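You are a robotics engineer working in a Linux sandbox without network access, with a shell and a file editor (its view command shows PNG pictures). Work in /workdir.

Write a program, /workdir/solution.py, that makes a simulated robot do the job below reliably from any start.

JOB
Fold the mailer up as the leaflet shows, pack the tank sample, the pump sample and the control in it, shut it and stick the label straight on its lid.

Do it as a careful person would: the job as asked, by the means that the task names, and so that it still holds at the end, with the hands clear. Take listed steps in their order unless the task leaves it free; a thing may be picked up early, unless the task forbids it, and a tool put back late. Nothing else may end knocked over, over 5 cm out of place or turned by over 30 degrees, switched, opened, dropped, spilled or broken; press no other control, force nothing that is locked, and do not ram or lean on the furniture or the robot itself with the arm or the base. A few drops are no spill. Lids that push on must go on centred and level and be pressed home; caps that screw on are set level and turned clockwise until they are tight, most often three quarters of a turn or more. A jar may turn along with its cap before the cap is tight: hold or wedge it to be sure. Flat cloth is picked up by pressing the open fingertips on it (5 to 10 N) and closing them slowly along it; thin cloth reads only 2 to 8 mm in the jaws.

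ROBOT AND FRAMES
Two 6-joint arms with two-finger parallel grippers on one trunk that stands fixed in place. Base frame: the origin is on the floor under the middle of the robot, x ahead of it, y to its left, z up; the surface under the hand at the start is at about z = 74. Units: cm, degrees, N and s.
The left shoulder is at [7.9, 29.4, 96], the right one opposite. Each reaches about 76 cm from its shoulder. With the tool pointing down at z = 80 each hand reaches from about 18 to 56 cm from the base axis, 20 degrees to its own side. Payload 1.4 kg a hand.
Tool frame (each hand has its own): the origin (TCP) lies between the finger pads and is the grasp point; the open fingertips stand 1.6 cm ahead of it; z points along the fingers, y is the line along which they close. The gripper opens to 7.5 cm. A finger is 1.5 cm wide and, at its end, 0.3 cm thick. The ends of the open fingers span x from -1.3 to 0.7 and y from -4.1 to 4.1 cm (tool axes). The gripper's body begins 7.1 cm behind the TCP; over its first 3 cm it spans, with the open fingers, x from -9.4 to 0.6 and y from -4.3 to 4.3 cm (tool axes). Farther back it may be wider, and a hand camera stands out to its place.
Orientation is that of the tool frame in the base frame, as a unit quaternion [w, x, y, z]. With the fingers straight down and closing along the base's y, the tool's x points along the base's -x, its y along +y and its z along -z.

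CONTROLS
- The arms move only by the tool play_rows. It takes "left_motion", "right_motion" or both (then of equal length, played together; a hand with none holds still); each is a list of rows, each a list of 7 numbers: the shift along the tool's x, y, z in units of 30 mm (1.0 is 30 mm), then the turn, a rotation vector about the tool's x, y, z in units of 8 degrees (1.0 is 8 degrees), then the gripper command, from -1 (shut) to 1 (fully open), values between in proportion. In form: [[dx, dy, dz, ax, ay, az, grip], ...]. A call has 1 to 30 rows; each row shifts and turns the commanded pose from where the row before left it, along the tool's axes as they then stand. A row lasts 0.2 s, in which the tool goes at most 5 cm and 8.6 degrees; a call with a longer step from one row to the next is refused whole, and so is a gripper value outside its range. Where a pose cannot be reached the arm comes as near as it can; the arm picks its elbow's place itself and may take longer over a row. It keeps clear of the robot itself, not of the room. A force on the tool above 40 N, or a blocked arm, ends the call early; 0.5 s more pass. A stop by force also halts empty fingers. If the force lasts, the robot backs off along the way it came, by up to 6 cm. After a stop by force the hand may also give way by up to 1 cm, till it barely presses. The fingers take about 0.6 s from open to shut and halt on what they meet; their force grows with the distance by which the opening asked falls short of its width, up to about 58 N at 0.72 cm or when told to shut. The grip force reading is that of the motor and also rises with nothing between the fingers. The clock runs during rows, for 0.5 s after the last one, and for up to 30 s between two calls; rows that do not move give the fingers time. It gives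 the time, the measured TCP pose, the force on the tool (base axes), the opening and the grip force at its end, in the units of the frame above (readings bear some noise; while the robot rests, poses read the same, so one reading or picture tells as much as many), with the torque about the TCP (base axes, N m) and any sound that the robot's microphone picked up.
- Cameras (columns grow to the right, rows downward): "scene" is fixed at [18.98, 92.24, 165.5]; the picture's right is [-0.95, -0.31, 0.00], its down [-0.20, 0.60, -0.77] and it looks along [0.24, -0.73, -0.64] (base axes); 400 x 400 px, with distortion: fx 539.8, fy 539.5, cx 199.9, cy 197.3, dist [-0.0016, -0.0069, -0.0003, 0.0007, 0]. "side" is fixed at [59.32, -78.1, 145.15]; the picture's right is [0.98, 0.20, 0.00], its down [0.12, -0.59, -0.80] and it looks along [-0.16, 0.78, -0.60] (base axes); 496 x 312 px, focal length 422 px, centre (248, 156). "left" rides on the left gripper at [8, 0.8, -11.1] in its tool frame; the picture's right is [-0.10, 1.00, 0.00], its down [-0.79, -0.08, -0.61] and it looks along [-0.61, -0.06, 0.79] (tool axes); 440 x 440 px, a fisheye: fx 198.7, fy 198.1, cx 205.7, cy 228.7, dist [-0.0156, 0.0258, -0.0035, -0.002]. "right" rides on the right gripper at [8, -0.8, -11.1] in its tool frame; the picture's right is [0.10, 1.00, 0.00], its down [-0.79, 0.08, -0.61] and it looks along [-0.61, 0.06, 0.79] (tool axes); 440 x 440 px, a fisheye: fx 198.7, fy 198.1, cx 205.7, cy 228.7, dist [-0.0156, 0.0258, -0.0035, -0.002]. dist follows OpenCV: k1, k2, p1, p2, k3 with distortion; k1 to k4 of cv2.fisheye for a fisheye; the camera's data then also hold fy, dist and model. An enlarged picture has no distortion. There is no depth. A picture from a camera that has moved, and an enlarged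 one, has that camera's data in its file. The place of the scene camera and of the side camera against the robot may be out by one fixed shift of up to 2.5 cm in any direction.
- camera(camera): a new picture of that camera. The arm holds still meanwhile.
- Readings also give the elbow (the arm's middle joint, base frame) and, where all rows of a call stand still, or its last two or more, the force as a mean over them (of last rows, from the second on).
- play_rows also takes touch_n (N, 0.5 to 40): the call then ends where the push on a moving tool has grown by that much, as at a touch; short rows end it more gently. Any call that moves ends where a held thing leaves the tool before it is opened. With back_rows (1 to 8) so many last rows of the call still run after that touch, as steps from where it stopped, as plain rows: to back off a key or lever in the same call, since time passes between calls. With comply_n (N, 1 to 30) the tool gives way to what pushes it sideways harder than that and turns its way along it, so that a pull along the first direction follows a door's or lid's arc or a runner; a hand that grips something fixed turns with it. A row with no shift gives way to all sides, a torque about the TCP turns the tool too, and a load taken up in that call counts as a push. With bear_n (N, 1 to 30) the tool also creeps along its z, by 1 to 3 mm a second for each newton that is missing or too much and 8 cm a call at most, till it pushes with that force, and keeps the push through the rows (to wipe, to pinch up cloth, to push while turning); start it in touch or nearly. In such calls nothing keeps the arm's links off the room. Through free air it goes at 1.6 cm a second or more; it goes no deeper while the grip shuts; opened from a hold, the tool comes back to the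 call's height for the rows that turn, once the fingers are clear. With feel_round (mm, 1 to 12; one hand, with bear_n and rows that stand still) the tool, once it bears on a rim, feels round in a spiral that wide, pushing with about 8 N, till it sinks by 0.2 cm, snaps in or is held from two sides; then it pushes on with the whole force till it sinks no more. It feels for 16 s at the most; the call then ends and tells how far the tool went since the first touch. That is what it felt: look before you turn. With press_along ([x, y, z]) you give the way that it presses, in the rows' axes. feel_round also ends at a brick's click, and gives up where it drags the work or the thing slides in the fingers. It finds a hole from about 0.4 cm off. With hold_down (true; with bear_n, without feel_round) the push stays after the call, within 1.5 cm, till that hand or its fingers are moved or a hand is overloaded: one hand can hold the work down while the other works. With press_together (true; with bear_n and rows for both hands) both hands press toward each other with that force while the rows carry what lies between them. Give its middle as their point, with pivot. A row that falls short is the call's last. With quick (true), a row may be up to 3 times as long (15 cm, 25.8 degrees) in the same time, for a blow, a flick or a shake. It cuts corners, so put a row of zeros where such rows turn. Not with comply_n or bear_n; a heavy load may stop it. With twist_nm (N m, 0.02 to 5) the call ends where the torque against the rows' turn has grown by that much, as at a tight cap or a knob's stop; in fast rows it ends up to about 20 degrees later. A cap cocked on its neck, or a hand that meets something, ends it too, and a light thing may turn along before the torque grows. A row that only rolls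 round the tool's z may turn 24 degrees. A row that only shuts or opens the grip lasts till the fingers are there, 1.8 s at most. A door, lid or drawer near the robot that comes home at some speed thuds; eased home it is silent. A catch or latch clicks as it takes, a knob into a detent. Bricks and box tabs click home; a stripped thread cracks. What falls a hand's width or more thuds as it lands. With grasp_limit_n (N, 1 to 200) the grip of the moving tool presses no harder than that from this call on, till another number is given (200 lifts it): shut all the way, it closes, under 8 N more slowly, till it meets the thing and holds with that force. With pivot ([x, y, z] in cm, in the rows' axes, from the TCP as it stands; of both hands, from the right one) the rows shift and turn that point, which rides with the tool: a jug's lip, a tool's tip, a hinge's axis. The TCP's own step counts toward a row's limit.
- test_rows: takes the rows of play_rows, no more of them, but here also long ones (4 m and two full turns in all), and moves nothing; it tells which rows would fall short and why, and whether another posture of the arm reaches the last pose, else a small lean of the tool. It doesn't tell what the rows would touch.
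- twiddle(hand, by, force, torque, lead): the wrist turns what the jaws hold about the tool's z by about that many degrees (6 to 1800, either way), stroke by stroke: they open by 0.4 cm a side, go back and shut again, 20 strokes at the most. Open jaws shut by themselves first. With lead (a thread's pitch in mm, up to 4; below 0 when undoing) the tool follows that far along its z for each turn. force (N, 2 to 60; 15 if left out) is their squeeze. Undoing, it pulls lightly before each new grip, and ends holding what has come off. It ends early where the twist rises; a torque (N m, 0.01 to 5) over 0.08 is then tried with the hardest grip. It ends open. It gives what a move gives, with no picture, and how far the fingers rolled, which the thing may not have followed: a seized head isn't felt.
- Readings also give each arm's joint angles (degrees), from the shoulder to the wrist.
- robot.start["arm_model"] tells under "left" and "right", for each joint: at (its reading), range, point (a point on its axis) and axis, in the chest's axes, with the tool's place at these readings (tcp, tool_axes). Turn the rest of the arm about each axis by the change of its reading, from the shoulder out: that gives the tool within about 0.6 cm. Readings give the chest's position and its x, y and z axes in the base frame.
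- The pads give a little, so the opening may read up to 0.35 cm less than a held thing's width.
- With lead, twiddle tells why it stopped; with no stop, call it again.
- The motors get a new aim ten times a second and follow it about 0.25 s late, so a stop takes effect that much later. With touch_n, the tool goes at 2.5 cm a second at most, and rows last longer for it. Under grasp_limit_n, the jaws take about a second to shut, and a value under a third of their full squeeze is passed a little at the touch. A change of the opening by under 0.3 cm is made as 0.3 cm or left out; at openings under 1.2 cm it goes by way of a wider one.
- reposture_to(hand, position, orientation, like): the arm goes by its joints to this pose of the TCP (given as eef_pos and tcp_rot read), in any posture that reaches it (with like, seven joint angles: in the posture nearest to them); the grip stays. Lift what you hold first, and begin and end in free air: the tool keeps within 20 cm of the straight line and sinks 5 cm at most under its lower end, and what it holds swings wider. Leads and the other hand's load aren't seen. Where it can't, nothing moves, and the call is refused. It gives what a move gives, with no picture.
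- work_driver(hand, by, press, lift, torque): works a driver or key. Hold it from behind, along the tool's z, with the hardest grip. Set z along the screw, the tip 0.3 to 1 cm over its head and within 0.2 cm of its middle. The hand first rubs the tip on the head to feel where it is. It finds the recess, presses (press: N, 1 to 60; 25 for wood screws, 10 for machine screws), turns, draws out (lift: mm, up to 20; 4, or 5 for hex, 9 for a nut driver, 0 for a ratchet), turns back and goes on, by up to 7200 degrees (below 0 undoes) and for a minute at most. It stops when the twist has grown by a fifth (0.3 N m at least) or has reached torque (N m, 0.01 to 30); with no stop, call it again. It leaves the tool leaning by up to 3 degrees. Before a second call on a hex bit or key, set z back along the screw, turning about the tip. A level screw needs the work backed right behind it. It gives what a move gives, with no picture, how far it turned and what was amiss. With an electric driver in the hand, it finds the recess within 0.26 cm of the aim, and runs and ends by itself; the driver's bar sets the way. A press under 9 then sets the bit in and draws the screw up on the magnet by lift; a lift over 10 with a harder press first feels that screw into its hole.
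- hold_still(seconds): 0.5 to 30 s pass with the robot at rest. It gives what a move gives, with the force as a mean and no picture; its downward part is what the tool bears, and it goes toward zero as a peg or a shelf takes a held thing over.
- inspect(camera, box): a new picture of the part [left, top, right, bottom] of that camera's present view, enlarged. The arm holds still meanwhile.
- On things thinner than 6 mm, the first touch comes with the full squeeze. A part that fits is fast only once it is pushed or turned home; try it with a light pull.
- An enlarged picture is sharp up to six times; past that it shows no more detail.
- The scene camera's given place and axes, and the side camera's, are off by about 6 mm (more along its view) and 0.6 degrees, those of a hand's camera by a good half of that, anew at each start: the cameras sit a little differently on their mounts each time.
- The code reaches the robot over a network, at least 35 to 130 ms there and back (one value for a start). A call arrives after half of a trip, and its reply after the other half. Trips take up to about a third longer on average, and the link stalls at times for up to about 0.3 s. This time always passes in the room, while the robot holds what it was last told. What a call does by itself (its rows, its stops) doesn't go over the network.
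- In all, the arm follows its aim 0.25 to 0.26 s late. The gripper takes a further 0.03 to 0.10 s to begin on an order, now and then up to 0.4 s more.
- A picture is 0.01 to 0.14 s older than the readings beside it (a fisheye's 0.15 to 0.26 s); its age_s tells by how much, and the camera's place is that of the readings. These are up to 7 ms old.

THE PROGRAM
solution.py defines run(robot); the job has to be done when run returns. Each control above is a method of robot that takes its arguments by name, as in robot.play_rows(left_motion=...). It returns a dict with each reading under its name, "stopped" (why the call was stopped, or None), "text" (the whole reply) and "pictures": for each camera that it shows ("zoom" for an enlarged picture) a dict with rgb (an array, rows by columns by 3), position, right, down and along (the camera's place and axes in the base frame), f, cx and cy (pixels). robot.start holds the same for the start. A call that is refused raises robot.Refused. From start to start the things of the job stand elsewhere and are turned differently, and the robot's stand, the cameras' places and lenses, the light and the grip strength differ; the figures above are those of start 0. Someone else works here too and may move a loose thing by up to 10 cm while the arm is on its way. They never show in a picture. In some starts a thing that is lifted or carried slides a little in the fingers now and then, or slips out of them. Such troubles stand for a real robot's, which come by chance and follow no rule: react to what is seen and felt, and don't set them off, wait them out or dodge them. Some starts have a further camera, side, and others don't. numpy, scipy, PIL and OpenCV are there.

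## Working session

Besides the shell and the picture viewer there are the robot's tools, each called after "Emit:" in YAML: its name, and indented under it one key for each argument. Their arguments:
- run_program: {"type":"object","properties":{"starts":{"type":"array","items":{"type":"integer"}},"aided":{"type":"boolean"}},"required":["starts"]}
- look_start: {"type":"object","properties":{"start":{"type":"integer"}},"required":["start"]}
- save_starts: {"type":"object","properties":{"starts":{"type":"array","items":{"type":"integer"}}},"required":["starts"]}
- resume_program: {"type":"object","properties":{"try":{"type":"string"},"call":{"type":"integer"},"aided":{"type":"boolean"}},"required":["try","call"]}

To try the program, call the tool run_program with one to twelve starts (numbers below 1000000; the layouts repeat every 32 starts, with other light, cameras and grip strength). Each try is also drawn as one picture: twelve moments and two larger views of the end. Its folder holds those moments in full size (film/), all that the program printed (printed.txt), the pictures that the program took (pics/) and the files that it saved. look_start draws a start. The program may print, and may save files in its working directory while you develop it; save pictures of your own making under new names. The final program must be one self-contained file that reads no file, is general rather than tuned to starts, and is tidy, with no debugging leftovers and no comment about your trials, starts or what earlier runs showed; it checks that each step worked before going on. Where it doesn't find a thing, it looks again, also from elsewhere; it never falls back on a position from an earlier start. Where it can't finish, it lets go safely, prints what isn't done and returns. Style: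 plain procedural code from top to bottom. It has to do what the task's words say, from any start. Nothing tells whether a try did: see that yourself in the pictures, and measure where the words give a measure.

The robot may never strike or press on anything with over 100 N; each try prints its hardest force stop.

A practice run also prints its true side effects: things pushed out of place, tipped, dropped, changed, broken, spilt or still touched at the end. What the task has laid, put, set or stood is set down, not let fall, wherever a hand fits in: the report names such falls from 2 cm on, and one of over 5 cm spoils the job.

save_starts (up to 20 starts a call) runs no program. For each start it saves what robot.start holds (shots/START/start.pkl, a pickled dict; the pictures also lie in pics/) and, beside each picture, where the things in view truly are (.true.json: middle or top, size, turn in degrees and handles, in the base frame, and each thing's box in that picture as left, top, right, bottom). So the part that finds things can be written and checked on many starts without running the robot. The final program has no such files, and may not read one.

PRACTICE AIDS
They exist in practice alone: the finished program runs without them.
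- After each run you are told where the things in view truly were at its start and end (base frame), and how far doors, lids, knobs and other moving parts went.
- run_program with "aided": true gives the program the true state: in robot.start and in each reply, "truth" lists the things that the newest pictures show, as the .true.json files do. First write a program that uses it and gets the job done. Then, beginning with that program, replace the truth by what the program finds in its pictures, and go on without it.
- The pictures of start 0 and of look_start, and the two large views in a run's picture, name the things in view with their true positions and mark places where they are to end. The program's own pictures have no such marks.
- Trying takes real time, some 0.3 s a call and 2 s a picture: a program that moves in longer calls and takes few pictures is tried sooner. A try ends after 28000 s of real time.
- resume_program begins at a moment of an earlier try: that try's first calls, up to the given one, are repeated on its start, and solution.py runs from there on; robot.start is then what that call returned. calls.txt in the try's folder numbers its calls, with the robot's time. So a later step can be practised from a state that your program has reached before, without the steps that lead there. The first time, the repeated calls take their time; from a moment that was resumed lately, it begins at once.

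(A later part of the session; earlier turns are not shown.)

Emit:
run_program:
  starts: [163,164,165,166,169,171,172,176,180,184,187,188]
  aided: true

```text
start 163: the program ran to its end; ended at 1228 s after 725 calls; force stops 4, the hardest at 40 N; side effects: none; picture: runs/123_start163/film.png
truly, at the start (base frame, cm): mailer middle [51.6, 11.6, 74.1], turned 130.0 degrees; tank sample middle [64.9, 35.5, 75.7], turned -137.0 degrees; mailer inside top [51.3, 11.3, 74.3], turned 130.0 degrees; pump sample middle [66.1, 22.7, 75.7], turned 79.0 degrees; control middle [60.0, 28.9, 75.7], turned 107.0 degrees; label middle [56.7, -26.3, 81.5], turned -109.0 degrees; mailer tuck flap middle [33.7, -3.6, 74.1], turned to -0.0 degrees (shut 90.0, open 0.0); mailer lid middle [39.4, 1.3, 74.1], turned to -0.0 degrees (shut 90.0, open 0.0); mailer right lid wing middle [33.1, 8.7, 74.1], turned to 0.0 degrees (shut 90.0, open 0.0); mailer left lid wing middle [45.8, -6.2, 74.1], turned to 0.0 degrees (shut 90.0, open 0.0); mailer back wall middle [45.4, 6.4, 74.1], turned to -0.0 degrees (shut 90.0, open 0.0); mailer right back ear middle [38.6, 14.7, 74.1], turned to 0.0 degrees (shut 90.0, open 0.0); mailer left back ear middle [52.5, -1.7, 74.1], turned to 0.0 degrees (shut 90.0, open 0.0); white lead middle [48.4, 49.0, 74.2]; red lead middle [48.4, 61.0, 74.2]; mailer right inner wall middle [39.9, 25.4, 74.1], turned to 0.0 degrees (shut 90.0, open 0.0)
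truly, at the end (base frame, cm): mailer middle [42.9, -1.4, 74.1], turned -92.0 degrees; tank sample middle [42.2, -5.7, 76.0], turned 142.0 degrees; mailer inside top [43.3, -1.4, 74.3], turned -92.0 degrees; pump sample middle [42.3, -1.4, 76.0], turned -2.0 degrees; control middle [42.6, 3.0, 76.0], turned 30.0 degrees; label middle [43.4, -3.5, 79.9], turned -92.0 degrees; red lead middle [48.4, 61.0, 74.2]
truly, parts that move: mailer tuck flap turns from 90 (shut) to 0 (open) degrees: -0 at the start, -3.5 to 115.8 on the way, 88 at the end; mailer lid turns from 90 (shut) to 0 (open) degrees: -0 at the start, -2 to 91.5 on the way, 91.5 at the end; mailer right lid wing turns from 90 (shut) to 0 (open) degrees: 0 at the start, -3.3 to 155.1 on the way, 90.8 at the end; mailer left lid wing turns from 90 (shut) to 0 (open) degrees: 0 at the start, -1.7 to 172 on the way, 103.2 at the end; mailer back wall turns from 90 (shut) to 0 (open) degrees: -0 at the start, -3.2 to 129.3 on the way, 91.1 at the end; mailer right back ear turns from 90 (shut) to 0 (open) degrees: 0 at the start, 0 to 150.8 on the way, 89.4 at the end; mailer left back ear turns from 90 (shut) to 0 (open) degrees: 0 at the start, -3.5 to 139.3 on the way, 89.4 at the end; mailer right inner wall turns from 90 (shut) to 0 (open) degrees: 0 at the start, -0.1 to 99.9 on the way, 87.8 at the end
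lift_front_wall TROUBLE 58 drag_blank the left and the right hand was stopped (stopped in row 5 (left hand): the force on the tool passed its limit 
lift_front_wall TROUBLE 81 drag_blank the left and the right hand was stopped (stopped in row 7 (right hand): the force on the tool passed its limit
lift_front_wall TROUBLE 104 drag_blank the left and the right hand was stopped (stopped in row 8 (right hand): the force on the tool passed its limit
lift_front_wall TROUBLE 183 drag_blank the left and the right hand was stopped (stopped in row 6 (left hand): the arm was blocked (hand on something 
lift_front_wall TROUBLE 273 pry_front_wall the left hand was stopped (stopped in row 12 (left hand): the force on the tool passed its limit at 40 N (the 
stick_label == end call 725 t=1228 wall=3026

start 164: the program ran to its end; ended at 1516 s after 1000 calls; force stops 4, the hardest at 40 N; side effects: none; picture: runs/123_start164/film.png
truly, at the start (base frame, cm): mailer middle [48.0, -4.9, 74.1], turned -124.0 degrees; tank sample middle [43.8, 19.1, 75.7], turned 101.0 degrees; mailer inside top [48.4, -5.1, 74.3], turned -124.0 degrees; pump sample middle [65.1, 29.9, 75.7], turned 41.0 degrees; control middle [54.7, 17.8, 75.7], turned -39.0 degrees; label middle [62.0, -31.0, 81.5], turned -90.0 degrees; white lead middle [48.4, 49.0, 74.2]; red lead middle [48.4, 61.0, 74.2]; mailer right front ear middle [35.5, -9.4, 74.1], turned to -0.0 degrees (shut 90.0, open 0.0); mailer right inner wall middle [38.0, -20.0, 74.1], turned to -0.0 degrees (shut 90.0, open 0.0); mailer right wall top middle [39.8, -17.3, 74.1], turned to -0.0 degrees (shut 90.0, open 0.0); mailer right outer wall middle [41.6, -14.6, 74.1], turned to -0.0 degrees (shut 90.0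, open 0.0); mailer front wall middle [41.4, -0.4, 74.1], turned to 0.0 degrees (shut 90.0, open 0.0); mailer right back ear middle [48.7, -18.2, 74.1], turned to 0.0 degrees (shut 90.0, open 0.0); white plug middle [60.4, 51.2, 74.6], turned -90.0 degrees; red plug middle [60.4, 58.8, 74.6], turned -90.0 degrees
truly, at the end (base frame, cm): mailer middle [41.1, -0.3, 74.1], turned -91.0 degrees; tank sample middle [39.8, -4.4, 76.0], turned 19.0 degrees; pump sample middle [40.2, -0.4, 76.0], turned -38.0 degrees; control middle [40.2, 4.1, 76.0], turned -101.0 degrees; label middle [41.4, -1.8, 79.9], turned -92.0 degrees; white lead middle [48.4, 49.0, 74.2]; red lead middle [48.4, 61.0, 74.2]
truly, parts that move: mailer right front ear turns from 90 (shut) to 0 (open) degrees: -0 at the start, -28.4 to 146.1 on the way, 89.4 at the end; mailer right inner wall turns from 90 (shut) to 0 (open) degrees: -0 at the start, -0.1 to 108.9 on the way, 98 at the end; mailer right wall top turns from 90 (shut) to 0 (open) degrees: -0 at the start, -0 to 94 on the way, 81.2 at the end; mailer right outer wall turns from 90 (shut) to 0 (open) degrees: -0 at the start, -0.1 to 90.5 on the way, 89.6 at the end; mailer front wall turns from 90 (shut) to 0 (open) degrees: 0 at the start, 0 to 148.8 on the way, 89.3 at the end; mailer right back ear turns from 90 (shut) to 0 (open) degrees: 0 at the start, 0 to 137.7 on the way, 89.4 at the end; mailer left front ear turns from 90 (shut) to 0 (open) degrees: -0 at the start, -28.4 to 146.3 on the way, 89.4 at the end; mailer left outer wall turns from 90 (shut) to 0 (open) degrees: -0 at the start, -0 to 90.4 on the way, 89.6 at the end
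g_blank the left and the right hand was stopped (stopped in row 5 (left hand): the arm was blocked (hand on something 
lift_front_wall TROUBLE 218 drag_blank the left and the right hand was stopped (stopped in row 5 (left hand): the arm was blocked (hand on something 
lift_front_wall TROUBLE 241 drag_blank the left and the right hand was stopped (stopped in row 5 (left hand): the arm was blocked (hand on something 
lift_front_wall TROUBLE 264 drag_blank the left and the right hand was stopped (stopped in row 5 (left hand): the arm was blocked (hand on something 
lift_front_wall TROUBLE 287 drag_blank the left and the right hand was stopped (stopped in row 5 (left hand): the arm was blocked (hand on something 
lift_front_wall TROUBLE 310 drag_blank the left and the right hand was stopped (stopped in row 5 (left hand): the arm was blocked (hand on something 
lift_front_wall TROUBLE 333 drag_blank the left and the right hand was stopped (stopped in row 5 (left hand): the arm was blocked (hand on something 
lift_front_wall TROUBLE 356 drag_blank the left and the right hand was stopped (stopped in row 5 (left hand): the arm was blocked (hand on something 
lift_front_wall TROUBLE 395 pry_front_wall the left hand was stopped (stopped in row 12 (left hand): the force on the tool passed its limit at 40 N (the 
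lift_front_wall TROUBLE 415 drag_blank the left and the right hand was stopped (stopped in row 5 (left hand): the arm was blocked (hand on something 
lift_front_wall TROUBLE 434 pry_front_wall the left hand was stopped (stopped in row 12 (left hand): the force on the tool passed its limit at 40 N (the 
lift_front_wall TROUBLE 454 drag_blank the left and the right hand was stopped (stopped in row 5 (left hand): the arm was blocked (hand on something 
lift_front_wall TROUBLE 488 drag_blank the left and the right hand was stopped (stopped in row 5 (left hand): the arm was blocked (hand on something 
lift_front_wall TROUBLE 522 drag_blank the left and the right hand was stopped (stopped in row 5 (left hand): the arm was blocked (hand on something 
lift_front_wall TROUBLE 541 pry_front_wall the left hand was stopped (stopped in row 12 (left hand): the force on the tool passed its limit at 40 N (the 
lift_front_wall TROUBLE 546 lift_front_wall the front wall does not come up
stick_label TROUBLE 953 stick_label the left hand was stopped (stopped in row 2 (left hand): the force on the tool passed its limit at 40 N (the r
stick_label == end call 1000 t=1516 wall=3556

start 165: the program ran to its end; ended at 1032 s after 688 calls; force stops 1, the hardest at 40 N; side effects: none; picture: runs/123_start165/film.png
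truly, at the start (base frame, cm): mailer middle [35.8, 17.1, 74.1], turned -102.0 degrees; tank sample middle [57.0, 31.7, 75.7], turned -164.0 degrees; mailer inside top [36.2, 17.1, 74.3], turned -102.0 degrees; pump sample middle [53.2, 43.6, 75.7], turned 166.0 degrees; control middle [50.4, 32.3, 75.7], turned -49.0 degrees; label middle [56.4, -17.3, 81.5], turned -91.0 degrees; mailer right inner wall middle [31.9, -0.6, 74.1], turned to -0.0 degrees (shut 90.0, open 0.0); mailer right wall top middle [32.5, 2.5, 74.1], turned to -0.0 degrees (shut 90.0, open 0.0); mailer right front ear middle [25.7, 8.4, 74.1], turned to -0.0 degrees (shut 90.0, open 0.0); mailer right outer wall middle [33.2, 5.7, 74.1], turned to -0.0 degrees (shut 90.0, open 0.0); mailer right back ear middle [41.2, 5.0, 74.1], turned to 0.0 degrees (shut 90.0, open 0.0); mailer front wall middle [27.9, 18.9, 74.1], turned to 0.0 degrees (shut 90.0, open 0.0); mailer back wall middle [43.6, 15.4, 74.1], turned to -0.0 degrees (shut 90.0, open 0.0); mailer right lid wing middle [49.3, 4.1, 74.1], turned to 0.0 degrees (shut 90.0, open 0.0); white lead middle [38.4, 59.0, 74.2]; mailer lid middle [51.3, 13.7, 74.1], turned to -0.0 degrees (shut 90.0, open 0.0)
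truly, at the end (base frame, cm): mailer middle [40.1, -1.9, 74.1], turned -92.0 degrees; tank sample middle [41.4, 11.2, 75.7], turned 150.0 degrees; pump sample middle [35.8, 15.2, 75.7], turned 48.0 degrees; control middle [36.5, 11.7, 75.7], turned -158.0 degrees; label middle [40.2, -4.2, 79.9], turned -91.0 degrees; white lead middle [38.4, 59.0, 74.2]; mailer right wall top middle [39.8, -10.5, 80.0], turned to 88.1 degrees (shut 90.0, open 0.0); mailer right outer wall middle [39.8, -10.8, 77.1], turned to 89.5 degrees (shut 90.0, open 0.0); mailer right inner wall middle [39.8, -10.1, 77.2], turned to 91.2 degrees (shut 90.0, open 0.0); red lead middle [38.4, 71.0, 74.2]; mailer front wall middle [34.9, -1.8, 77.0], turned to 89.3 degrees (shut 90.0, open 0.0)
truly, parts that move: mailer right inner wall turns from 90 (shut) to 0 (open) degrees: -0 at the start, -0 to 102.3 on the way, 91.2 at the end; mailer right wall top turns from 90 (shut) to 0 (open) degrees: -0 at the start, -0.3 to 93.6 on the way, 88.1 at the end; mailer right front ear turns from 90 (shut) to 0 (open) degrees: -0 at the start, -7.2 to 142 on the way, 89.4 at the end; mailer right outer wall turns from 90 (shut) to 0 (open) degrees: -0 at the start, -0 to 90.5 on the way, 89.5 at the end; mailer right back ear turns from 90 (shut) to 0 (open) degrees: 0 at the start, 0 to 130 on the way, 89.4 at the end; mailer front wall turns from 90 (shut) to 0 (open) degrees: 0 at the start, 0 to 140 on the way, 89.3 at the end; mailer back wall turns from 90 (shut) to 0 (open) degrees: -0 at the start, -3.4 to 128.8 on the way, 91.1 at the end; mailer right lid wing turns from 90 (shut) to 0 (open) degrees: 0 at the start, 0 to 152.5 on the way, 89.1 at the end
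fold_left_side TROUBLE 282 fold_left_side the left hand was stopped (stopped in row 12 (left hand): the force on the tool passed its limit at 40 N (the 
fold_left_side TROUBLE 317 fold_left_side the left side wall did not click home
stick_label == end call 688 t=1031 wall=2971

start 166: the program ran to its end; ended at 876 s after 589 calls; force stops 0; side effects: none; picture: runs/123_start166/film.png
truly, at the start (base frame, cm): mailer middle [40.6, 0.7, 74.1], turned -109.0 degrees; tank sample middle [51.2, 33.7, 75.7], turned 10.0 degrees; mailer inside top [41.0, 0.5, 74.3], turned -109.0 degrees; pump sample middle [72.1, 21.6, 75.7], turned -64.0 degrees; control middle [38.3, 25.3, 75.7], turned -142.0 degrees; label middle [53.0, -24.7, 81.5], turned -93.0 degrees; white lead middle [38.4, 54.0, 74.2]; red lead middle [38.4, 66.0, 74.2]; label feeder middle [57.3, -24.9, 77.7], turned -93.0 degrees; white plug middle [50.4, 51.8, 74.6], turned -90.0 degrees; white plug middle [50.4, 56.2, 74.6], turned -90.0 degrees; mailer right inner wall middle [34.7, -16.5, 74.1], turned to -0.0 degrees (shut 90.0, open 0.0); red plug middle [50.4, 63.8, 74.6], turned -90.0 degrees; mailer right wall top middle [35.7, -13.5, 74.1], turned to -0.0 degrees (shut 90.0, open 0.0); red plug middle [50.4, 68.2, 74.6], turned -90.0 degrees; mailer right back ear middle [44.6, -12.1, 74.1], turned to 0.0 degrees (shut 90.0, open 0.0)
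truly, at the end (base frame, cm): mailer middle [40.1, -1.3, 74.1], turned -84.0 degrees; tank sample middle [39.4, -5.4, 76.0], turned -146.0 degrees; mailer inside top [40.5, -1.3, 74.3], turned -84.0 degrees; pump sample middle [39.1, -1.2, 76.0], turned -137.0 degrees; control middle [38.7, 3.1, 76.0], turned -157.0 degrees; label middle [40.5, -3.1, 79.9], turned -84.0 degrees; white lead middle [38.4, 54.0, 74.2]; white plug middle [50.4, 51.8, 74.6], turned -90.0 degrees; red lead middle [38.4, 66.0, 74.2]; white plug middle [50.4, 56.2, 74.6], turned -90.0 degrees; mailer right wall top middle [41.1, -9.8, 79.9], turned to 90.5 degrees (shut 90.0, open 0.0); mailer right outer wall middle [41.1, -10.1, 77.1], turned to 89.5 degrees (shut 90.0, open 0.0); mailer left wall top middle [39.2, 7.2, 80.0], turned to 86.1 degrees (shut 90.0, open 0.0); mailer right inner wall middle [41.0, -9.4, 77.1], turned to 88.8 degrees (shut 90.0, open 0.0); mailer right lid wing middle [41.1, -9.0, 77.6], turned to 89.0 degrees (shut 90.0, open 0.0); label feeder middle [57.3, -24.9, 77.7], turned -93.0 degrees
truly, parts that move: mailer right inner wall turns from 90 (shut) to 0 (open) degrees: -0 at the start, -0 to 100.9 on the way, 88.8 at the end; mailer right wall top turns from 90 (shut) to 0 (open) degrees: -0 at the start, -0 to 96.9 on the way, 90.5 at the end; mailer right back ear turns from 90 (shut) to 0 (open) degrees: 0 at the start, 0 to 149.2 on the way, 89.4 at the end; mailer left front ear turns from 90 (shut) to 0 (open) degrees: -0 at the start, -26.2 to 148.6 on the way, 89.4 at the end; mailer left inner wall turns from 90 (shut) to 0 (open) degrees: -0 at the start, -0.1 to 100.4 on the way, 93.2 at the end; mailer left wall top turns from 90 (shut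) to 0 (open) degrees: -0 at the start, -0 to 98.5 on the way, 86.1 at the end; mailer right outer wall turns from 90 (shut) to 0 (open) degrees: -0 at the start, -0 to 90.5 on the way, 89.5 at the end; mailer front wall turns from 90 (shut) to 0 (open) degrees: 0 at the start, 0 to 147.7 on the way, 89.3 at the end
pack_jars TROUBLE 344 pack_jars the left hand was stopped (stopped in row 17 (left hand): the held thing left the tool; the commanded pose is 
stick_label == end call 588 t=876 wall=2461

start 169: the program ran to its end; ended at 944 s after 539 calls; force stops 0; side effects: none; picture: runs/123_start169/film.png
truly, at the start (base frame, cm): mailer middle [44.3, 2.7, 74.1], turned -104.0 degrees; tank sample middle [34.1, 21.5, 75.7], turned 125.0 degrees; mailer inside top [44.7, 2.6, 74.3], turned -104.0 degrees; pump sample middle [33.8, 37.8, 75.7], turned 143.0 degrees; control middle [44.3, 29.1, 75.7], turned 30.0 degrees; label middle [43.0, -27.8, 81.5], turned -58.0 degrees; mailer right front ear middle [34.0, -5.9, 74.1], turned to -0.0 degrees (shut 90.0, open 0.0); mailer front wall middle [36.5, 4.6, 74.1], turned to 0.0 degrees (shut 90.0, open 0.0); mailer right outer wall middle [41.5, -8.8, 74.1], turned to -0.0 degrees (shut 90.0, open 0.0); mailer right wall top middle [40.7, -11.9, 74.1], turned to -0.0 degrees (shut 90.0, open 0.0); mailer right inner wall middle [39.9, -14.9, 74.1], turned to -0.0 degrees (shut 90.0, open 0.0); mailer left front ear middle [39.2, 15.0, 74.1], turned to -0.0 degrees (shut 90.0, open 0.0); mailer right back ear middle [49.4, -9.7, 74.1], turned to 0.0 degrees (shut 90.0, open 0.0); mailer left inner wall middle [48.7, 20.3, 74.1], turned to -0.0 degrees (shut 90.0, open 0.0); mailer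 left wall top middle [47.9, 17.2, 74.1], turned to -0.0 degrees (shut 90.0, open 0.0); mailer left outer wall middle [47.1, 14.1, 74.1], turned to -0.0 degrees (shut 90.0, open 0.0)
truly, at the end (base frame, cm): mailer middle [42.1, -1.8, 74.1], turned -93.0 degrees; tank sample middle [41.4, -6.0, 76.0], turned 25.0 degrees; mailer inside top [42.5, -1.8, 74.3], turned -93.0 degrees; pump sample middle [41.3, -1.7, 76.0], turned 57.0 degrees; control middle [41.4, 2.4, 76.0], turned -43.0 degrees; label middle [42.1, -3.5, 79.9], turned -92.0 degrees; white lead middle [38.4, 54.0, 74.2]
truly, parts that move: mailer right front ear turns from 90 (shut) to 0 (open) degrees: -0 at the start, -44.9 to 145.9 on the way, 89.4 at the end; mailer front wall turns from 90 (shut) to 0 (open) degrees: 0 at the start, 0 to 153.2 on the way, 89.3 at the end; mailer right outer wall turns from 90 (shut) to 0 (open) degrees: -0 at the start, -0 to 90.4 on the way, 89.5 at the end; mailer right wall top turns from 90 (shut) to 0 (open) degrees: -0 at the start, -0 to 95.9 on the way, 90 at the end; mailer right inner wall turns from 90 (shut) to 0 (open) degrees: -0 at the start, -0.1 to 100.2 on the way, 89.3 at the end; mailer left front ear turns from 90 (shut) to 0 (open) degrees: -0 at the start, -44.9 to 146.8 on the way, 89.4 at the end; mailer right back ear turns from 90 (shut) to 0 (open) degrees: 0 at the start, 0 to 146.3 on the way, 89.4 at the end; mailer left inner wall turns from 90 (shut) to 0 (open) degrees: -0 at the start, -0 to 109.1 on the way, 96.5 at the end
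stick_label == end call 538 t=944 wall=2660

start 171: the program ran to its end; ended at 719 s after 395 calls; force stops 4, the hardest at 40 N; side effects: none; picture: runs/123_start171/film.png
truly, at the start (base frame, cm): mailer middle [44.0, -2.6, 74.1], turned -81.0 degrees; tank sample middle [68.1, 35.1, 75.7], turned -63.0 degrees; mailer inside top [44.4, -2.6, 74.3], turned -81.0 degrees; pump sample middle [50.9, 20.4, 75.7], turned 133.0 degrees; control middle [62.7, 18.6, 75.7], turned 92.0 degrees; label middle [63.8, -25.4, 81.5], turned -85.0 degrees; white lead middle [48.4, 49.0, 74.2]; red lead middle [48.4, 61.0, 74.2]; mailer right inner wall middle [46.7, -20.6, 74.1], turned to -0.0 degrees (shut 90.0, open 0.0); mailer right front ear middle [37.8, -14.4, 74.1], turned to -0.0 degrees (shut 90.0, open 0.0); mailer right wall top middle [46.2, -17.4, 74.1], turned to -0.0 degrees (shut 90.0, open 0.0); white plug middle [60.4, 46.8, 74.6], turned -90.0 degrees; mailer right outer wall middle [45.7, -14.2, 74.1], turned to -0.0 degrees (shut 90.0, open 0.0); white plug middle [60.4, 51.2, 74.6], turned -90.0 degrees; mailer left inner wall middle [41.3, 15.3, 74.1], turned to -0.0 degrees (shut 90.0, open 0.0); red plug middle [60.4, 58.8, 74.6], turned -90.0 degrees
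truly, at the end (base frame, cm): mailer middle [52.4, 17.2, 76.4], turned -69.0 degrees; tank sample middle [68.1, 35.1, 75.7], turned -63.0 degrees; mailer inside top [52.8, 17.3, 76.5], turned -69.0 degrees; pump sample middle [55.4, 29.6, 75.7], turned 135.0 degrees; label middle [63.8, -25.4, 81.5], turned -85.0 degrees; mailer left inner wall middle [45.9, 34.0, 78.8], turned to -0.0 degrees (shut 90.0, open 0.0); mailer left front ear middle [42.6, 24.5, 80.3], turned to 0.1 degrees (shut 90.0, open 0.0); mailer left wall top middle [47.1, 31.1, 78.4], turned to -0.1 degrees (shut 90.0, open 0.0); white lead middle [48.4, 49.0, 74.2]; mailer left outer wall middle [48.2, 28.1, 78.0], turned to -0.3 degrees (shut 90.0, open 0.0); red lead middle [48.4, 61.0, 74.2]; mailer left back ear middle [55.9, 30.0, 77.8], turned to 1.3 degrees (shut 90.0, open 0.0)
truly, parts that move: mailer right inner wall turns from 90 (shut) to 0 (open) degrees: -0 at the start, -0.1 to 1.3 on the way, 1.3 at the end; mailer right front ear turns from 90 (shut) to 0 (open) degrees: -0 at the start, -0 to 0.1 on the way, 0.1 at the end; mailer right wall top turns from 90 (shut) to 0 (open) degrees: -0 at the start, -0 to 1.3 on the way, 1.3 at the end; mailer right outer wall turns from 90 (shut) to 0 (open) degrees: -0 at the start, -0 to 1.6 on the way, 1.6 at the end; mailer left inner wall turns from 90 (shut) to 0 (open) degrees: -0 at the start, -0 to -0 on the way, -0 at the end; mailer left wall top turns from 90 (shut) to 0 (open) degrees: -0 at the start, -0.1 to -0 on the way, -0.1 at the end; mailer left front ear turns from 90 (shut) to 0 (open) degrees: -0 at the start, -0 to 0.1 on the way, 0.1 at the end; mailer left outer wall turns from 90 (shut) to 0 (open) degrees: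 -0 at the start, -0.3 to 0.8 on the way, -0.3 at the end
lift_front_wall TROUBLE 79 drag_blank the left and the right hand was stopped (stopped in row 6 (left hand): the arm was blocked (hand on something 
lift_front_wall TROUBLE 101 drag_blank the left and the right hand was stopped (stopped in row 5 (left hand): the arm was blocked (hand on something 
lift_front_wall TROUBLE 123 drag_blank the left and the right hand was stopped (stopped in row 5 (left hand): the arm was blocked (hand on something 
lift_front_wall TROUBLE 145 drag_blank the left and the right hand was stopped (stopped in row 5 (left hand): the arm was blocked (hand on something 
lift_front_wall TROUBLE 167 drag_blank the left and the right hand was stopped (stopped in row 5 (left hand): the arm was blocked (hand on something 
lift_front_wall TROUBLE 189 drag_blank the left and the right hand was stopped (stopped in row 5 (left hand): the arm was blocked (hand on something 
lift_front_wall TROUBLE 211 drag_blank the left and the right hand was stopped (stopped in row 5 (left hand): the arm was blocked (hand on something 
lift_front_wall TROUBLE 233 drag_blank the left and the right hand was stopped (stopped in row 5 (left hand): the arm was blocked (hand on something 
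lift_front_wall TROUBLE 260 pry_front_wall the left hand was stopped (stopped in row 12 (left hand): the force on the tool passed its limit at 40 N (the 
lift_front_wall TROUBLE 275 pry_front_wall the left hand was stopped (stopped in row 12 (left hand): the force on the tool passed its limit at 40 N (the 
lift_front_wall TROUBLE 294 drag_blank the left and the right hand was stopped (stopped in row 5 (left hand): the arm was blocked (hand on something 
lift_front_wall TROUBLE 312 pry_front_wall the left hand was stopped (stopped in row 12 (left hand): the force on the tool passed its limit at 40 N (the 
lift_front_wall TROUBLE 342 pry_front_wall the left hand was stopped (stopped in row 12 (left hand): the force on the tool passed its limit at 40 N (the 
lift_front_wall TROUBLE 354 lift_front_wall the mailer does not look as it should
lift_front_wall TROUBLE 366 lift_front_wall the mailer does not look as it should
lift_front_wall TROUBLE 378 lift_front_wall the mailer does not look as it should
lift_front_wall TROUBLE 390 lift_front_wall the mailer does not look as it should

start 172: the program ran to its end; ended at 361 s after 228 calls; force stops 3, the hardest at 40 N; side effects: none; picture: runs/123_start172/film.png
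truly, at the start (base frame, cm): mailer middle [43.2, 3.9, 74.1], turned -119.0 degrees; tank sample middle [53.4, 36.7, 75.7], turned -76.0 degrees; mailer inside top [43.6, 3.7, 74.3], turned -119.0 degrees; pump sample middle [57.9, 16.2, 75.7], turned 32.0 degrees; control middle [48.7, 30.4, 75.7], turned 35.0 degrees; label middle [57.9, -33.4, 81.5], turned -64.0 degrees; mailer right front ear middle [31.1, -1.6, 74.1], turned to -0.0 degrees (shut 90.0, open 0.0); mailer left front ear middle [41.6, 17.1, 74.1], turned to -0.0 degrees (shut 90.0, open 0.0); mailer right wall top middle [35.9, -9.2, 74.1], turned to -0.0 degrees (shut 90.0, open 0.0); mailer right inner wall middle [34.4, -11.9, 74.1], turned to -0.0 degrees (shut 90.0, open 0.0); mailer right outer wall middle [37.5, -6.4, 74.1], turned to -0.0 degrees (shut 90.0, open 0.0); mailer front wall middle [36.2, 7.8, 74.1], turned to 0.0 degrees (shut 90.0, open 0.0); mailer left outer wall middle [49.0, 14.2, 74.1], turned to -0.0 degrees (shut 90.0, open 0.0); mailer left wall top middle [50.5, 17.0, 74.1], turned to -0.0 degrees (shut 90.0, open 0.0); mailer left inner wall middle [52.1, 19.7, 74.1], turned to -0.0 degrees (shut 90.0, open 0.0); mailer right back ear middle [44.9, -9.3, 74.1], turned to 0.0 degrees (shut 90.0, open 0.0)
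truly, at the end (base frame, cm): mailer middle [47.2, 16.8, 76.1], turned -91.0 degrees; tank sample middle [53.4, 36.7, 75.7], turned -76.0 degrees; mailer inside top [47.6, 16.7, 76.2], turned -91.0 degrees; pump sample middle [59.2, 30.0, 75.7], turned 31.0 degrees; label middle [57.9, -33.4, 81.5], turned -64.0 degrees; mailer left front ear middle [40.1, 27.4, 79.1], turned to 0.1 degrees (shut 90.0, open 0.0); white lead middle [38.4, 49.0, 74.2]; mailer left inner wall middle [47.6, 34.7, 78.4], turned to -0.0 degrees (shut 90.0, open 0.0); mailer left wall top middle [47.6, 31.6, 78.0], turned to 0.1 degrees (shut 90.0, open 0.0); mailer left outer wall middle [47.5, 28.4, 77.5], turned to 1.3 degrees (shut 90.0, open 0.0); mailer front wall middle [39.8, 16.7, 77.9], turned to 36.4 degrees (shut 90.0, open 0.0); red lead middle [38.4, 61.0, 74.2]; white plug middle [50.4, 46.8, 74.6], turned -90.0 degrees; white plug middle [50.4, 51.2, 74.6], turned -90.0 degrees; mailer left back ear middle [55.4, 27.3, 77.2], turned to 0.3 degrees (shut 90.0, open 0.0); red plug middle [50.4, 58.8, 74.6], turned -90.0 degrees
truly, parts that move: mailer right front ear turns from 90 (shut) to 0 (open) degrees: -0 at the start, -0 to 0.3 on the way, 0.3 at the end; mailer left front ear turns from 90 (shut) to 0 (open) degrees: -0 at the start, -0 to 0.2 on the way, 0.1 at the end; mailer right wall top turns from 90 (shut) to 0 (open) degrees: -0 at the start, -0 to 1.5 on the way, 1.5 at the end; mailer right inner wall turns from 90 (shut) to 0 (open) degrees: -0 at the start, -0.1 to 1.5 on the way, 1.5 at the end; mailer right outer wall turns from 90 (shut) to 0 (open) degrees: -0 at the start, -0 to 1.4 on the way, 1.4 at the end; mailer front wall turns from 90 (shut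) to 0 (open) degrees: 0 at the start, 0 to 76.2 on the way, 36.4 at the end; mailer left outer wall turns from 90 (shut) to 0 (open) degrees: -0 at the start, -0 to 1.3 on the way, 1.3 at the end; mailer left wall top turns from 90 (shut) to 0 (open) degrees: -0 at the start, -0 to 0.5 on the way, 0.1 at the end
lift_front_wall TROUBLE 113 pry_front_wall the left hand was stopped (stopped in row 12 (left hand): the force on the tool passed its limit at 40 N (the 
lift_front_wall TROUBLE 129 pry_front_wall the left hand was stopped (stopped in row 12 (left hand): the force on the tool passed its limit at 40 N (the 
lift_front_wall TROUBLE 170 pry_front_wall the left hand was stopped (stopped in row 12 (left hand): the force on the tool passed its limit at 40 N (the 
lift_front_wall TROUBLE 184 lift_front_wall the mailer does not look as it should
lift_front_wall TROUBLE 197 lift_front_wall the mailer does not look as it should
lift_front_wall TROUBLE 210 lift_front_wall the mailer does not look as it should
lift_front_wall TROUBLE 223 lift_front_wall the mailer does not look as it should

start 176: the program ran to its end; ended at 668 s after 406 calls; force stops 0; side effects: none; picture: runs/123_start176/film.png
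truly, at the start (base frame, cm): mailer middle [44.0, -3.1, 74.1], turned -113.0 degrees; tank sample middle [42.6, 34.5, 75.7], turned -138.0 degrees; mailer inside top [44.3, -3.3, 74.3], turned -113.0 degrees; pump sample middle [39.8, 27.3, 75.7], turned -166.0 degrees; control middle [39.2, 19.2, 75.7], turned -50.0 degrees; label middle [58.3, -25.5, 81.5], turned -108.0 degrees; mailer right front ear middle [32.5, -9.8, 74.1], turned to -0.0 degrees (shut 90.0, open 0.0); mailer right outer wall middle [39.3, -13.9, 74.1], turned to -0.0 degrees (shut 90.0, open 0.0); mailer right wall top middle [38.0, -16.9, 74.1], turned to -0.0 degrees (shut 90.0, open 0.0); mailer front wall middle [36.6, 0.1, 74.1], turned to 0.0 degrees (shut 90.0, open 0.0); mailer right inner wall middle [36.8, -19.8, 74.1], turned to -0.0 degrees (shut 90.0, open 0.0); mailer right back ear middle [47.0, -16.1, 74.1], turned to 0.0 degrees (shut 90.0, open 0.0); mailer left front ear middle [41.0, 9.9, 74.1], turned to -0.0 degrees (shut 90.0, open 0.0); mailer back wall middle [51.4, -6.3, 74.1], turned to -0.0 degrees (shut 90.0, open 0.0); mailer left outer wall middle [48.6, 7.7, 74.1], turned to -0.0 degrees (shut 90.0, open 0.0); mailer right lid wing middle [54.7, -18.5, 74.1], turned to 0.0 degrees (shut 90.0, open 0.0)
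truly, at the end (base frame, cm): mailer middle [41.2, -3.6, 74.1], turned -95.0 degrees; tank sample middle [60.3, 22.3, 75.7], turned -137.0 degrees; mailer inside top [41.6, -3.7, 74.3], turned -95.0 degrees; pump sample middle [56.2, 25.9, 75.7], turned -166.0 degrees; control middle [52.0, 30.0, 75.7], turned -70.0 degrees; label middle [58.3, -25.5, 81.5], turned -108.0 degrees; mailer right lid wing middle [45.8, -13.9, 85.0], turned to -0.2 degrees (shut 90.0, open 0.0); mailer right wall top middle [40.4, -12.1, 79.9], turned to 92.4 degrees (shut 90.0, open 0.0); mailer right front ear middle [37.5, -11.8, 76.9], turned to 89.4 degrees (shut 90.0, open 0.0); mailer right outer wall middle [40.4, -12.4, 77.1], turned to 89.5 degrees (shut 90.0, open 0.0); mailer right inner wall middle [40.5, -11.7, 77.1], turned to 86.9 degrees (shut 90.0, open 0.0); mailer right back ear middle [43.4, -12.4, 77.0], turned to 89.4 degrees (shut 90.0, open 0.0); white lead middle [43.4, 49.0, 74.2]; red lead middle [43.4, 61.0, 74.2]; mailer tuck flap middle [47.0, -4.2, 92.5], turned to 0.0 degrees (shut 90.0, open 0.0); mailer lid middle [46.7, -4.1, 84.9], turned to -1.2 degrees (shut 90.0, open 0.0)
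truly, parts that move: mailer right front ear turns from 90 (shut) to 0 (open) degrees: -0 at the start, -28.1 to 146.2 on the way, 89.4 at the end; mailer right outer wall turns from 90 (shut) to 0 (open) degrees: -0 at the start, -0.1 to 90.4 on the way, 89.5 at the end; mailer right wall top turns from 90 (shut) to 0 (open) degrees: -0 at the start, -0 to 97.1 on the way, 92.4 at the end; mailer front wall turns from 90 (shut) to 0 (open) degrees: 0 at the start, 0 to 148.7 on the way, 89.2 at the end; mailer right inner wall turns from 90 (shut) to 0 (open) degrees: -0 at the start, -0.1 to 98.8 on the way, 86.9 at the end; mailer right back ear turns from 90 (shut) to 0 (open) degrees: 0 at the start, 0 to 144.2 on the way, 89.4 at the end; mailer left front ear turns from 90 (shut) to 0 (open) degrees: -0 at the start, -28.1 to 147.6 on the way, 89.4 at the end; mailer back wall turns from 90 (shut) to 0 (open) degrees: -0 at the start, -2.1 to 128.9 on the way, 88.9 at the end
pack_jars TROUBLE 365 pack_jars the mailer does not look as it should
pack_jars TROUBLE 377 pack_jars the mailer does not look as it should
pack_jars TROUBLE 389 pack_jars the mailer does not look as it should
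pack_jars TROUBLE 401 pack_jars the mailer does not look as it should

start 180: the program ran to its end; ended at 946 s after 589 calls; force stops 1, the hardest at 40 N; side effects: none; picture: runs/123_start180/film.png
truly, at the start (base frame, cm): mailer middle [47.4, 6.3, 74.1], turned -83.0 degrees; tank sample middle [39.8, 32.2, 75.7], turned 31.0 degrees; mailer inside top [47.8, 6.3, 74.3], turned -83.0 degrees; pump sample middle [55.8, 32.2, 75.7], turned 148.0 degrees; control middle [71.1, 26.2, 75.7], turned 72.0 degrees; label middle [68.1, -29.2, 81.5], turned -77.0 degrees; mailer left front ear middle [38.3, 16.0, 74.1], turned to -0.0 degrees (shut 90.0, open 0.0); mailer left inner wall middle [45.3, 24.3, 74.1], turned to -0.0 degrees (shut 90.0, open 0.0); mailer left wall top middle [45.7, 21.2, 74.1], turned to -0.0 degrees (shut 90.0, open 0.0); mailer left outer wall middle [46.1, 17.9, 74.1], turned to -0.0 degrees (shut 90.0, open 0.0); mailer right front ear middle [40.8, -5.3, 74.1], turned to -0.0 degrees (shut 90.0, open 0.0); mailer front wall middle [39.5, 5.3, 74.1], turned to 0.0 degrees (shut 90.0, open 0.0); mailer left back ear middle [54.1, 17.8, 74.1], turned to 0.0 degrees (shut 90.0, open 0.0); mailer right outer wall middle [48.8, -5.4, 74.1], turned to -0.0 degrees (shut 90.0, open 0.0); mailer right wall top middle [49.2, -8.6, 74.1], turned to -0.0 degrees (shut 90.0, open 0.0); mailer right inner wall middle [49.5, -11.7, 74.1], turned to -0.0 degrees (shut 90.0, open 0.0)
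truly, at the end (base frame, cm): mailer middle [41.9, -1.2, 74.1], turned -85.0 degrees; tank sample middle [41.6, -5.2, 76.0], turned -45.0 degrees; mailer inside top [42.3, -1.2, 74.3], turned -85.0 degrees; pump sample middle [41.4, -0.6, 76.0], turned 71.0 degrees; control middle [41.0, 3.4, 76.0], turned -5.0 degrees; label middle [42.4, -3.0, 79.9], turned -84.0 degrees; white lead middle [48.4, 49.0, 74.2]; red lead middle [48.4, 61.0, 74.2]
truly, parts that move: mailer left front ear turns from 90 (shut) to 0 (open) degrees: -0 at the start, -26.2 to 149.2 on the way, 89.4 at the end; mailer left inner wall turns from 90 (shut) to 0 (open) degrees: -0 at the start, -0.1 to 109 on the way, 92.9 at the end; mailer left wall top turns from 90 (shut) to 0 (open) degrees: -0 at the start, -0.1 to 98.6 on the way, 86.4 at the end; mailer left outer wall turns from 90 (shut) to 0 (open) degrees: -0 at the start, -0 to 90.4 on the way, 89.5 at the end; mailer right front ear turns from 90 (shut) to 0 (open) degrees: -0 at the start, -26.2 to 147.4 on the way, 89.4 at the end; mailer front wall turns from 90 (shut) to 0 (open) degrees: 0 at the start, 0 to 147.7 on the way, 89.3 at the end; mailer left back ear turns from 90 (shut) to 0 (open) degrees: 0 at the start, -3.6 to 142.5 on the way, 89.4 at the end; mailer right outer wall turns from 90 (shut) to 0 (open) degrees: -0 at the start, -0 to 90.5 on the way, 89.5 at the end
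lift_front_wall TROUBLE 57 drag_blank the left and the right hand was stopped (stopped in row 8 (left hand): the arm was blocked (hand on something 
lift_front_wall TROUBLE 80 drag_blank the left and the right hand was stopped (stopped in row 5 (left hand): the arm was blocked (hand on something 
lift_front_wall TROUBLE 149 pry_front_wall the left hand was stopped (stopped in row 12 (left hand): the force on the tool passed its limit at 40 N (the 
stick_label == end call 589 t=946 wall=2629

start 184: the program ran to its end; ended at 866 s after 559 calls; force stops 1, the hardest at 40 N; side effects: none; picture: runs/123_start184/film.png
truly, at the start (base frame, cm): mailer middle [37.2, 8.5, 74.1], turned -88.0 degrees; tank sample middle [55.7, 29.7, 75.7], turned -5.0 degrees; mailer inside top [37.6, 8.6, 74.3], turned -88.0 degrees; pump sample middle [49.2, 33.9, 75.7], turned 179.0 degrees; control middle [42.7, 42.6, 75.7], turned -21.0 degrees; label middle [51.9, -17.8, 81.5], turned -122.0 degrees; mailer left inner wall middle [36.7, 26.7, 74.1], turned to -0.0 degrees (shut 90.0, open 0.0); mailer left wall top middle [36.8, 23.5, 74.1], turned to -0.0 degrees (shut 90.0, open 0.0); mailer left outer wall middle [36.9, 20.3, 74.1], turned to -0.0 degrees (shut 90.0, open 0.0); mailer left front ear middle [29.0, 19.0, 74.1], turned to -0.0 degrees (shut 90.0, open 0.0); mailer left back ear middle [44.8, 19.5, 74.1], turned to 0.0 degrees (shut 90.0, open 0.0); mailer front wall middle [29.2, 8.3, 74.1], turned to 0.0 degrees (shut 90.0, open 0.0); mailer left lid wing middle [52.9, 18.9, 74.1], turned to 0.0 degrees (shut 90.0, open 0.0); mailer back wall middle [45.3, 8.8, 74.1], turned to -0.0 degrees (shut 90.0, open 0.0); white lead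 middle [38.4, 54.0, 74.2]; label feeder middle [55.5, -20.1, 77.7], turned -122.0 degrees
truly, at the end (base frame, cm): mailer middle [41.5, -1.8, 74.1], turned -94.0 degrees; tank sample middle [40.6, -6.0, 76.0], turned -87.0 degrees; mailer inside top [41.9, -1.9, 74.3], turned -94.0 degrees; pump sample middle [40.8, -1.7, 76.0], turned 96.0 degrees; control middle [41.1, 2.3, 76.0], turned -101.0 degrees; label middle [41.7, -3.8, 79.9], turned -94.0 degrees; mailer right wall top middle [40.9, -10.3, 79.9], turned to 90.6 degrees (shut 90.0, open 0.0); mailer right front ear middle [38.0, -10.1, 76.9], turned to 89.4 degrees (shut 90.0, open 0.0); mailer right outer wall middle [40.9, -10.7, 77.1], turned to 89.5 degrees (shut 90.0, open 0.0); mailer right inner wall middle [40.9, -9.9, 77.1], turned to 88.7 degrees (shut 90.0, open 0.0); mailer right lid wing middle [41.1, -9.5, 77.6], turned to 89.3 degrees (shut 90.0, open 0.0); mailer right back ear middle [43.8, -10.5, 76.9], turned to 89.4 degrees (shut 90.0, open 0.0); label feeder middle [55.5, -20.1, 77.7], turned -122.0 degrees; white lead middle [38.4, 54.0, 74.2]; mailer lid middle [41.6, -1.8, 79.7], turned to 91.5 degrees (shut 90.0, open 0.0)
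truly, parts that move: mailer left inner wall turns from 90 (shut) to 0 (open) degrees: -0 at the start, -0.1 to 101.3 on the way, 90 at the end; mailer left wall top turns from 90 (shut) to 0 (open) degrees: -0 at the start, -0.1 to 98.5 on the way, 89.3 at the end; mailer left outer wall turns from 90 (shut) to 0 (open) degrees: -0 at the start, -0 to 90.4 on the way, 89.5 at the end; mailer left front ear turns from 90 (shut) to 0 (open) degrees: -0 at the start, -27.8 to 148.2 on the way, 89.4 at the end; mailer left back ear turns from 90 (shut) to 0 (open) degrees: 0 at the start, -1.6 to 141.1 on the way, 89.4 at the end; mailer front wall turns from 90 (shut) to 0 (open) degrees: 0 at the start, 0 to 148.6 on the way, 89.3 at the end; mailer left lid wing turns from 90 (shut) to 0 (open) degrees: 0 at the start, -2.9 to 172 on the way, 103.2 at the end; mailer back wall turns from 90 (shut) to 0 (open) degrees: -0 at the start, -1 to 128.3 on the way, 91.1 at the end
lift_front_wall TROUBLE 62 pry_front_wall the left hand was stopped (stopped in row 2 (left hand): the force on the tool passed its limit at 40 N (the r
stick_label == end call 559 t=866 wall=2537

start 187: the program ran to its end; ended at 731 s after 446 calls; force stops 0; side effects: control was let fall 3 cm into its place; picture: runs/123_start187/film.png
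truly, at the start (base frame, cm): mailer middle [44.8, -5.5, 74.1], turned -36.0 degrees; tank sample middle [53.3, 24.6, 75.7], turned -141.0 degrees; mailer inside top [45.0, -5.2, 74.3], turned -36.0 degrees; pump sample middle [35.6, 17.8, 75.7], turned 147.0 degrees; control middle [27.3, 28.3, 75.7], turned 97.0 degrees; label middle [33.6, -24.3, 81.5], turned -105.0 degrees; mailer left front ear middle [31.4, -5.6, 74.1], turned to -0.0 degrees (shut 90.0, open 0.0); mailer front wall middle [40.1, -12.0, 74.1], turned to 0.0 degrees (shut 90.0, open 0.0); mailer left outer wall middle [35.2, 1.4, 74.1], turned to -0.0 degrees (shut 90.0, open 0.0); label feeder middle [37.8, -25.4, 77.7], turned -105.0 degrees; mailer left wall top middle [32.6, 3.3, 74.1], turned to -0.0 degrees (shut 90.0, open 0.0); mailer left inner wall middle [30.1, 5.1, 74.1], turned to -0.0 degrees (shut 90.0, open 0.0); mailer left back ear middle [40.7, 7.2, 74.1], turned to 0.0 degrees (shut 90.0, open 0.0); mailer right front ear middle [48.8, -18.2, 74.1], turned to -0.0 degrees (shut 90.0, open 0.0); mailer back wall middle [49.5, 1.0, 74.1], turned to -0.0 degrees (shut 90.0, open 0.0); mailer left lid wing middle [46.2, 13.2, 74.1], turned to 0.0 degrees (shut 90.0, open 0.0)
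truly, at the end (base frame, cm): mailer middle [38.9, -0.5, 74.1], turned -92.0 degrees; tank sample middle [38.3, -3.9, 76.0], turned 144.0 degrees; pump sample middle [38.2, 0.0, 76.0], turned 71.0 degrees; control middle [38.7, 4.3, 76.1], turned 165.0 degrees; label middle [33.6, -24.3, 81.5], turned -105.0 degrees; white lead middle [33.4, 54.0, 74.2]; label feeder middle [37.8, -25.4, 77.7], turned -105.0 degrees; red lead middle [33.4, 66.0, 74.2]
truly, parts that move: mailer left front ear turns from 90 (shut) to 0 (open) degrees: -0 at the start, -30.9 to 146.1 on the way, 89.4 at the end; mailer front wall turns from 90 (shut) to 0 (open) degrees: 0 at the start, 0 to 149.4 on the way, 89.4 at the end; mailer left outer wall turns from 90 (shut) to 0 (open) degrees: -0 at the start, -0 to 90.4 on the way, 89.5 at the end; mailer left wall top turns from 90 (shut) to 0 (open) degrees: -0 at the start, -0 to 99.5 on the way, 84.8 at the end; mailer left inner wall turns from 90 (shut) to 0 (open) degrees: -0 at the start, -0.1 to 107.7 on the way, 94.5 at the end; mailer left back ear turns from 90 (shut) to 0 (open) degrees: 0 at the start, -1.9 to 142.1 on the way, 89.4 at the end; mailer right front ear turns from 90 (shut) to 0 (open) degrees: -0 at the start, -30.9 to 142.5 on the way, 89.4 at the end; mailer back wall turns from 90 (shut) to 0 (open) degrees: -0 at the start, -3.2 to 128.6 on the way, 89.3 at the end
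pack_jars TROUBLE 412 pack_jars the control is not in view
pack_jars TROUBLE 423 pack_jars the control is not in view
pack_jars TROUBLE 434 pack_jars the control is not in view
pack_jars TROUBLE 445 pack_jars the control is not in view

start 188: the program ran to its end; ended at 862 s after 538 calls; force stops 0; side effects: none; picture: runs/123_start188/film.png
truly, at the start (base frame, cm): mailer middle [36.2, 2.5, 74.1], turned -56.0 degrees; tank sample middle [27.9, 26.7, 75.7], turned 37.0 degrees; mailer inside top [36.5, 2.8, 74.3], turned -56.0 degrees; pump sample middle [45.9, 35.8, 75.7], turned -117.0 degrees; control middle [53.3, 38.5, 75.7], turned -63.0 degrees; label middle [42.7, -27.6, 81.5], turned -81.0 degrees; label feeder middle [46.9, -26.9, 77.7], turned -81.0 degrees; white lead middle [33.4, 54.0, 74.2]; red lead middle [33.4, 66.0, 74.2]; white plug middle [45.4, 51.8, 74.6], turned -90.0 degrees; white plug middle [45.4, 56.2, 74.6], turned -90.0 degrees; mailer right front ear middle [35.6, -10.8, 74.1], turned to -0.0 degrees (shut 90.0, open 0.0); red plug middle [45.4, 63.8, 74.6], turned -90.0 degrees; mailer right inner wall middle [46.3, -12.5, 74.1], turned to -0.0 degrees (shut 90.0, open 0.0); red plug middle [45.4, 68.2, 74.6], turned -90.0 degrees; mailer right wall top middle [44.5, -9.9, 74.1], turned to -0.0 degrees (shut 90.0, open 0.0)
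truly, at the end (base frame, cm): mailer middle [39.3, -1.3, 74.1], turned -85.0 degrees; label middle [39.7, -3.3, 79.9], turned -85.0 degrees; white lead middle [33.4, 54.0, 74.2]; label feeder middle [46.9, -26.9, 77.7], turned -81.0 degrees; red lead middle [33.4, 66.0, 74.2]; white plug middle [45.4, 51.8, 74.6], turned -90.0 degrees; white plug middle [45.4, 56.2, 74.6], turned -90.0 degrees; mailer right wall top middle [40.2, -9.8, 80.0], turned to 87.7 degrees (shut 90.0, open 0.0); red plug middle [45.4, 63.8, 74.6], turned -90.0 degrees; mailer right front ear middle [37.2, -10.0, 76.9], turned to 89.4 degrees (shut 90.0, open 0.0); mailer right outer wall middle [40.2, -10.1, 77.1], turned to 89.5 degrees (shut 90.0, open 0.0); mailer right inner wall middle [40.1, -9.4, 77.2], turned to 91.5 degrees (shut 90.0, open 0.0); mailer right lid wing middle [40.2, -8.9, 77.6], turned to 90.3 degrees (shut 90.0, open 0.0); red plug middle [45.4, 68.2, 74.6], turned -90.0 degrees; mailer front wall middle [34.2, -1.8, 77.0], turned to 89.3 degrees (shut 90.0, open 0.0); mailer tuck flap middle [34.5, -1.7, 76.9], turned to 88.0 degrees (shut 90.0, open 0.0)
truly, parts that move: mailer right front ear turns from 90 (shut) to 0 (open) degrees: -0 at the start, -29 to 145.9 on the way, 89.4 at the end; mailer right inner wall turns from 90 (shut) to 0 (open) degrees: -0 at the start, -0 to 108.5 on the way, 91.5 at the end; mailer right wall top turns from 90 (shut) to 0 (open) degrees: -0 at the start, -0.1 to 94.1 on the way, 87.7 at the end; mailer left inner wall turns from 90 (shut) to 0 (open) degrees: -0 at the start, -0.1 to 104.7 on the way, 92.2 at the end; mailer left wall top turns from 90 (shut) to 0 (open) degrees: -0 at the start, -0.1 to 98.5 on the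 way, 87.1 at the end; mailer left back ear turns from 90 (shut) to 0 (open) degrees: 0 at the start, -1.1 to 141.2 on the way, 89.4 at the end; mailer left lid wing turns from 90 (shut) to 0 (open) degrees: 0 at the start, -0.5 to 172 on the way, 103.2 at the end; mailer left outer wall turns from 90 (shut) to 0 (open) degrees: -0 at the start, -0 to 90.4 on the way, 89.5 at the end
stick_label == end call 538 t=862 wall=2504
```

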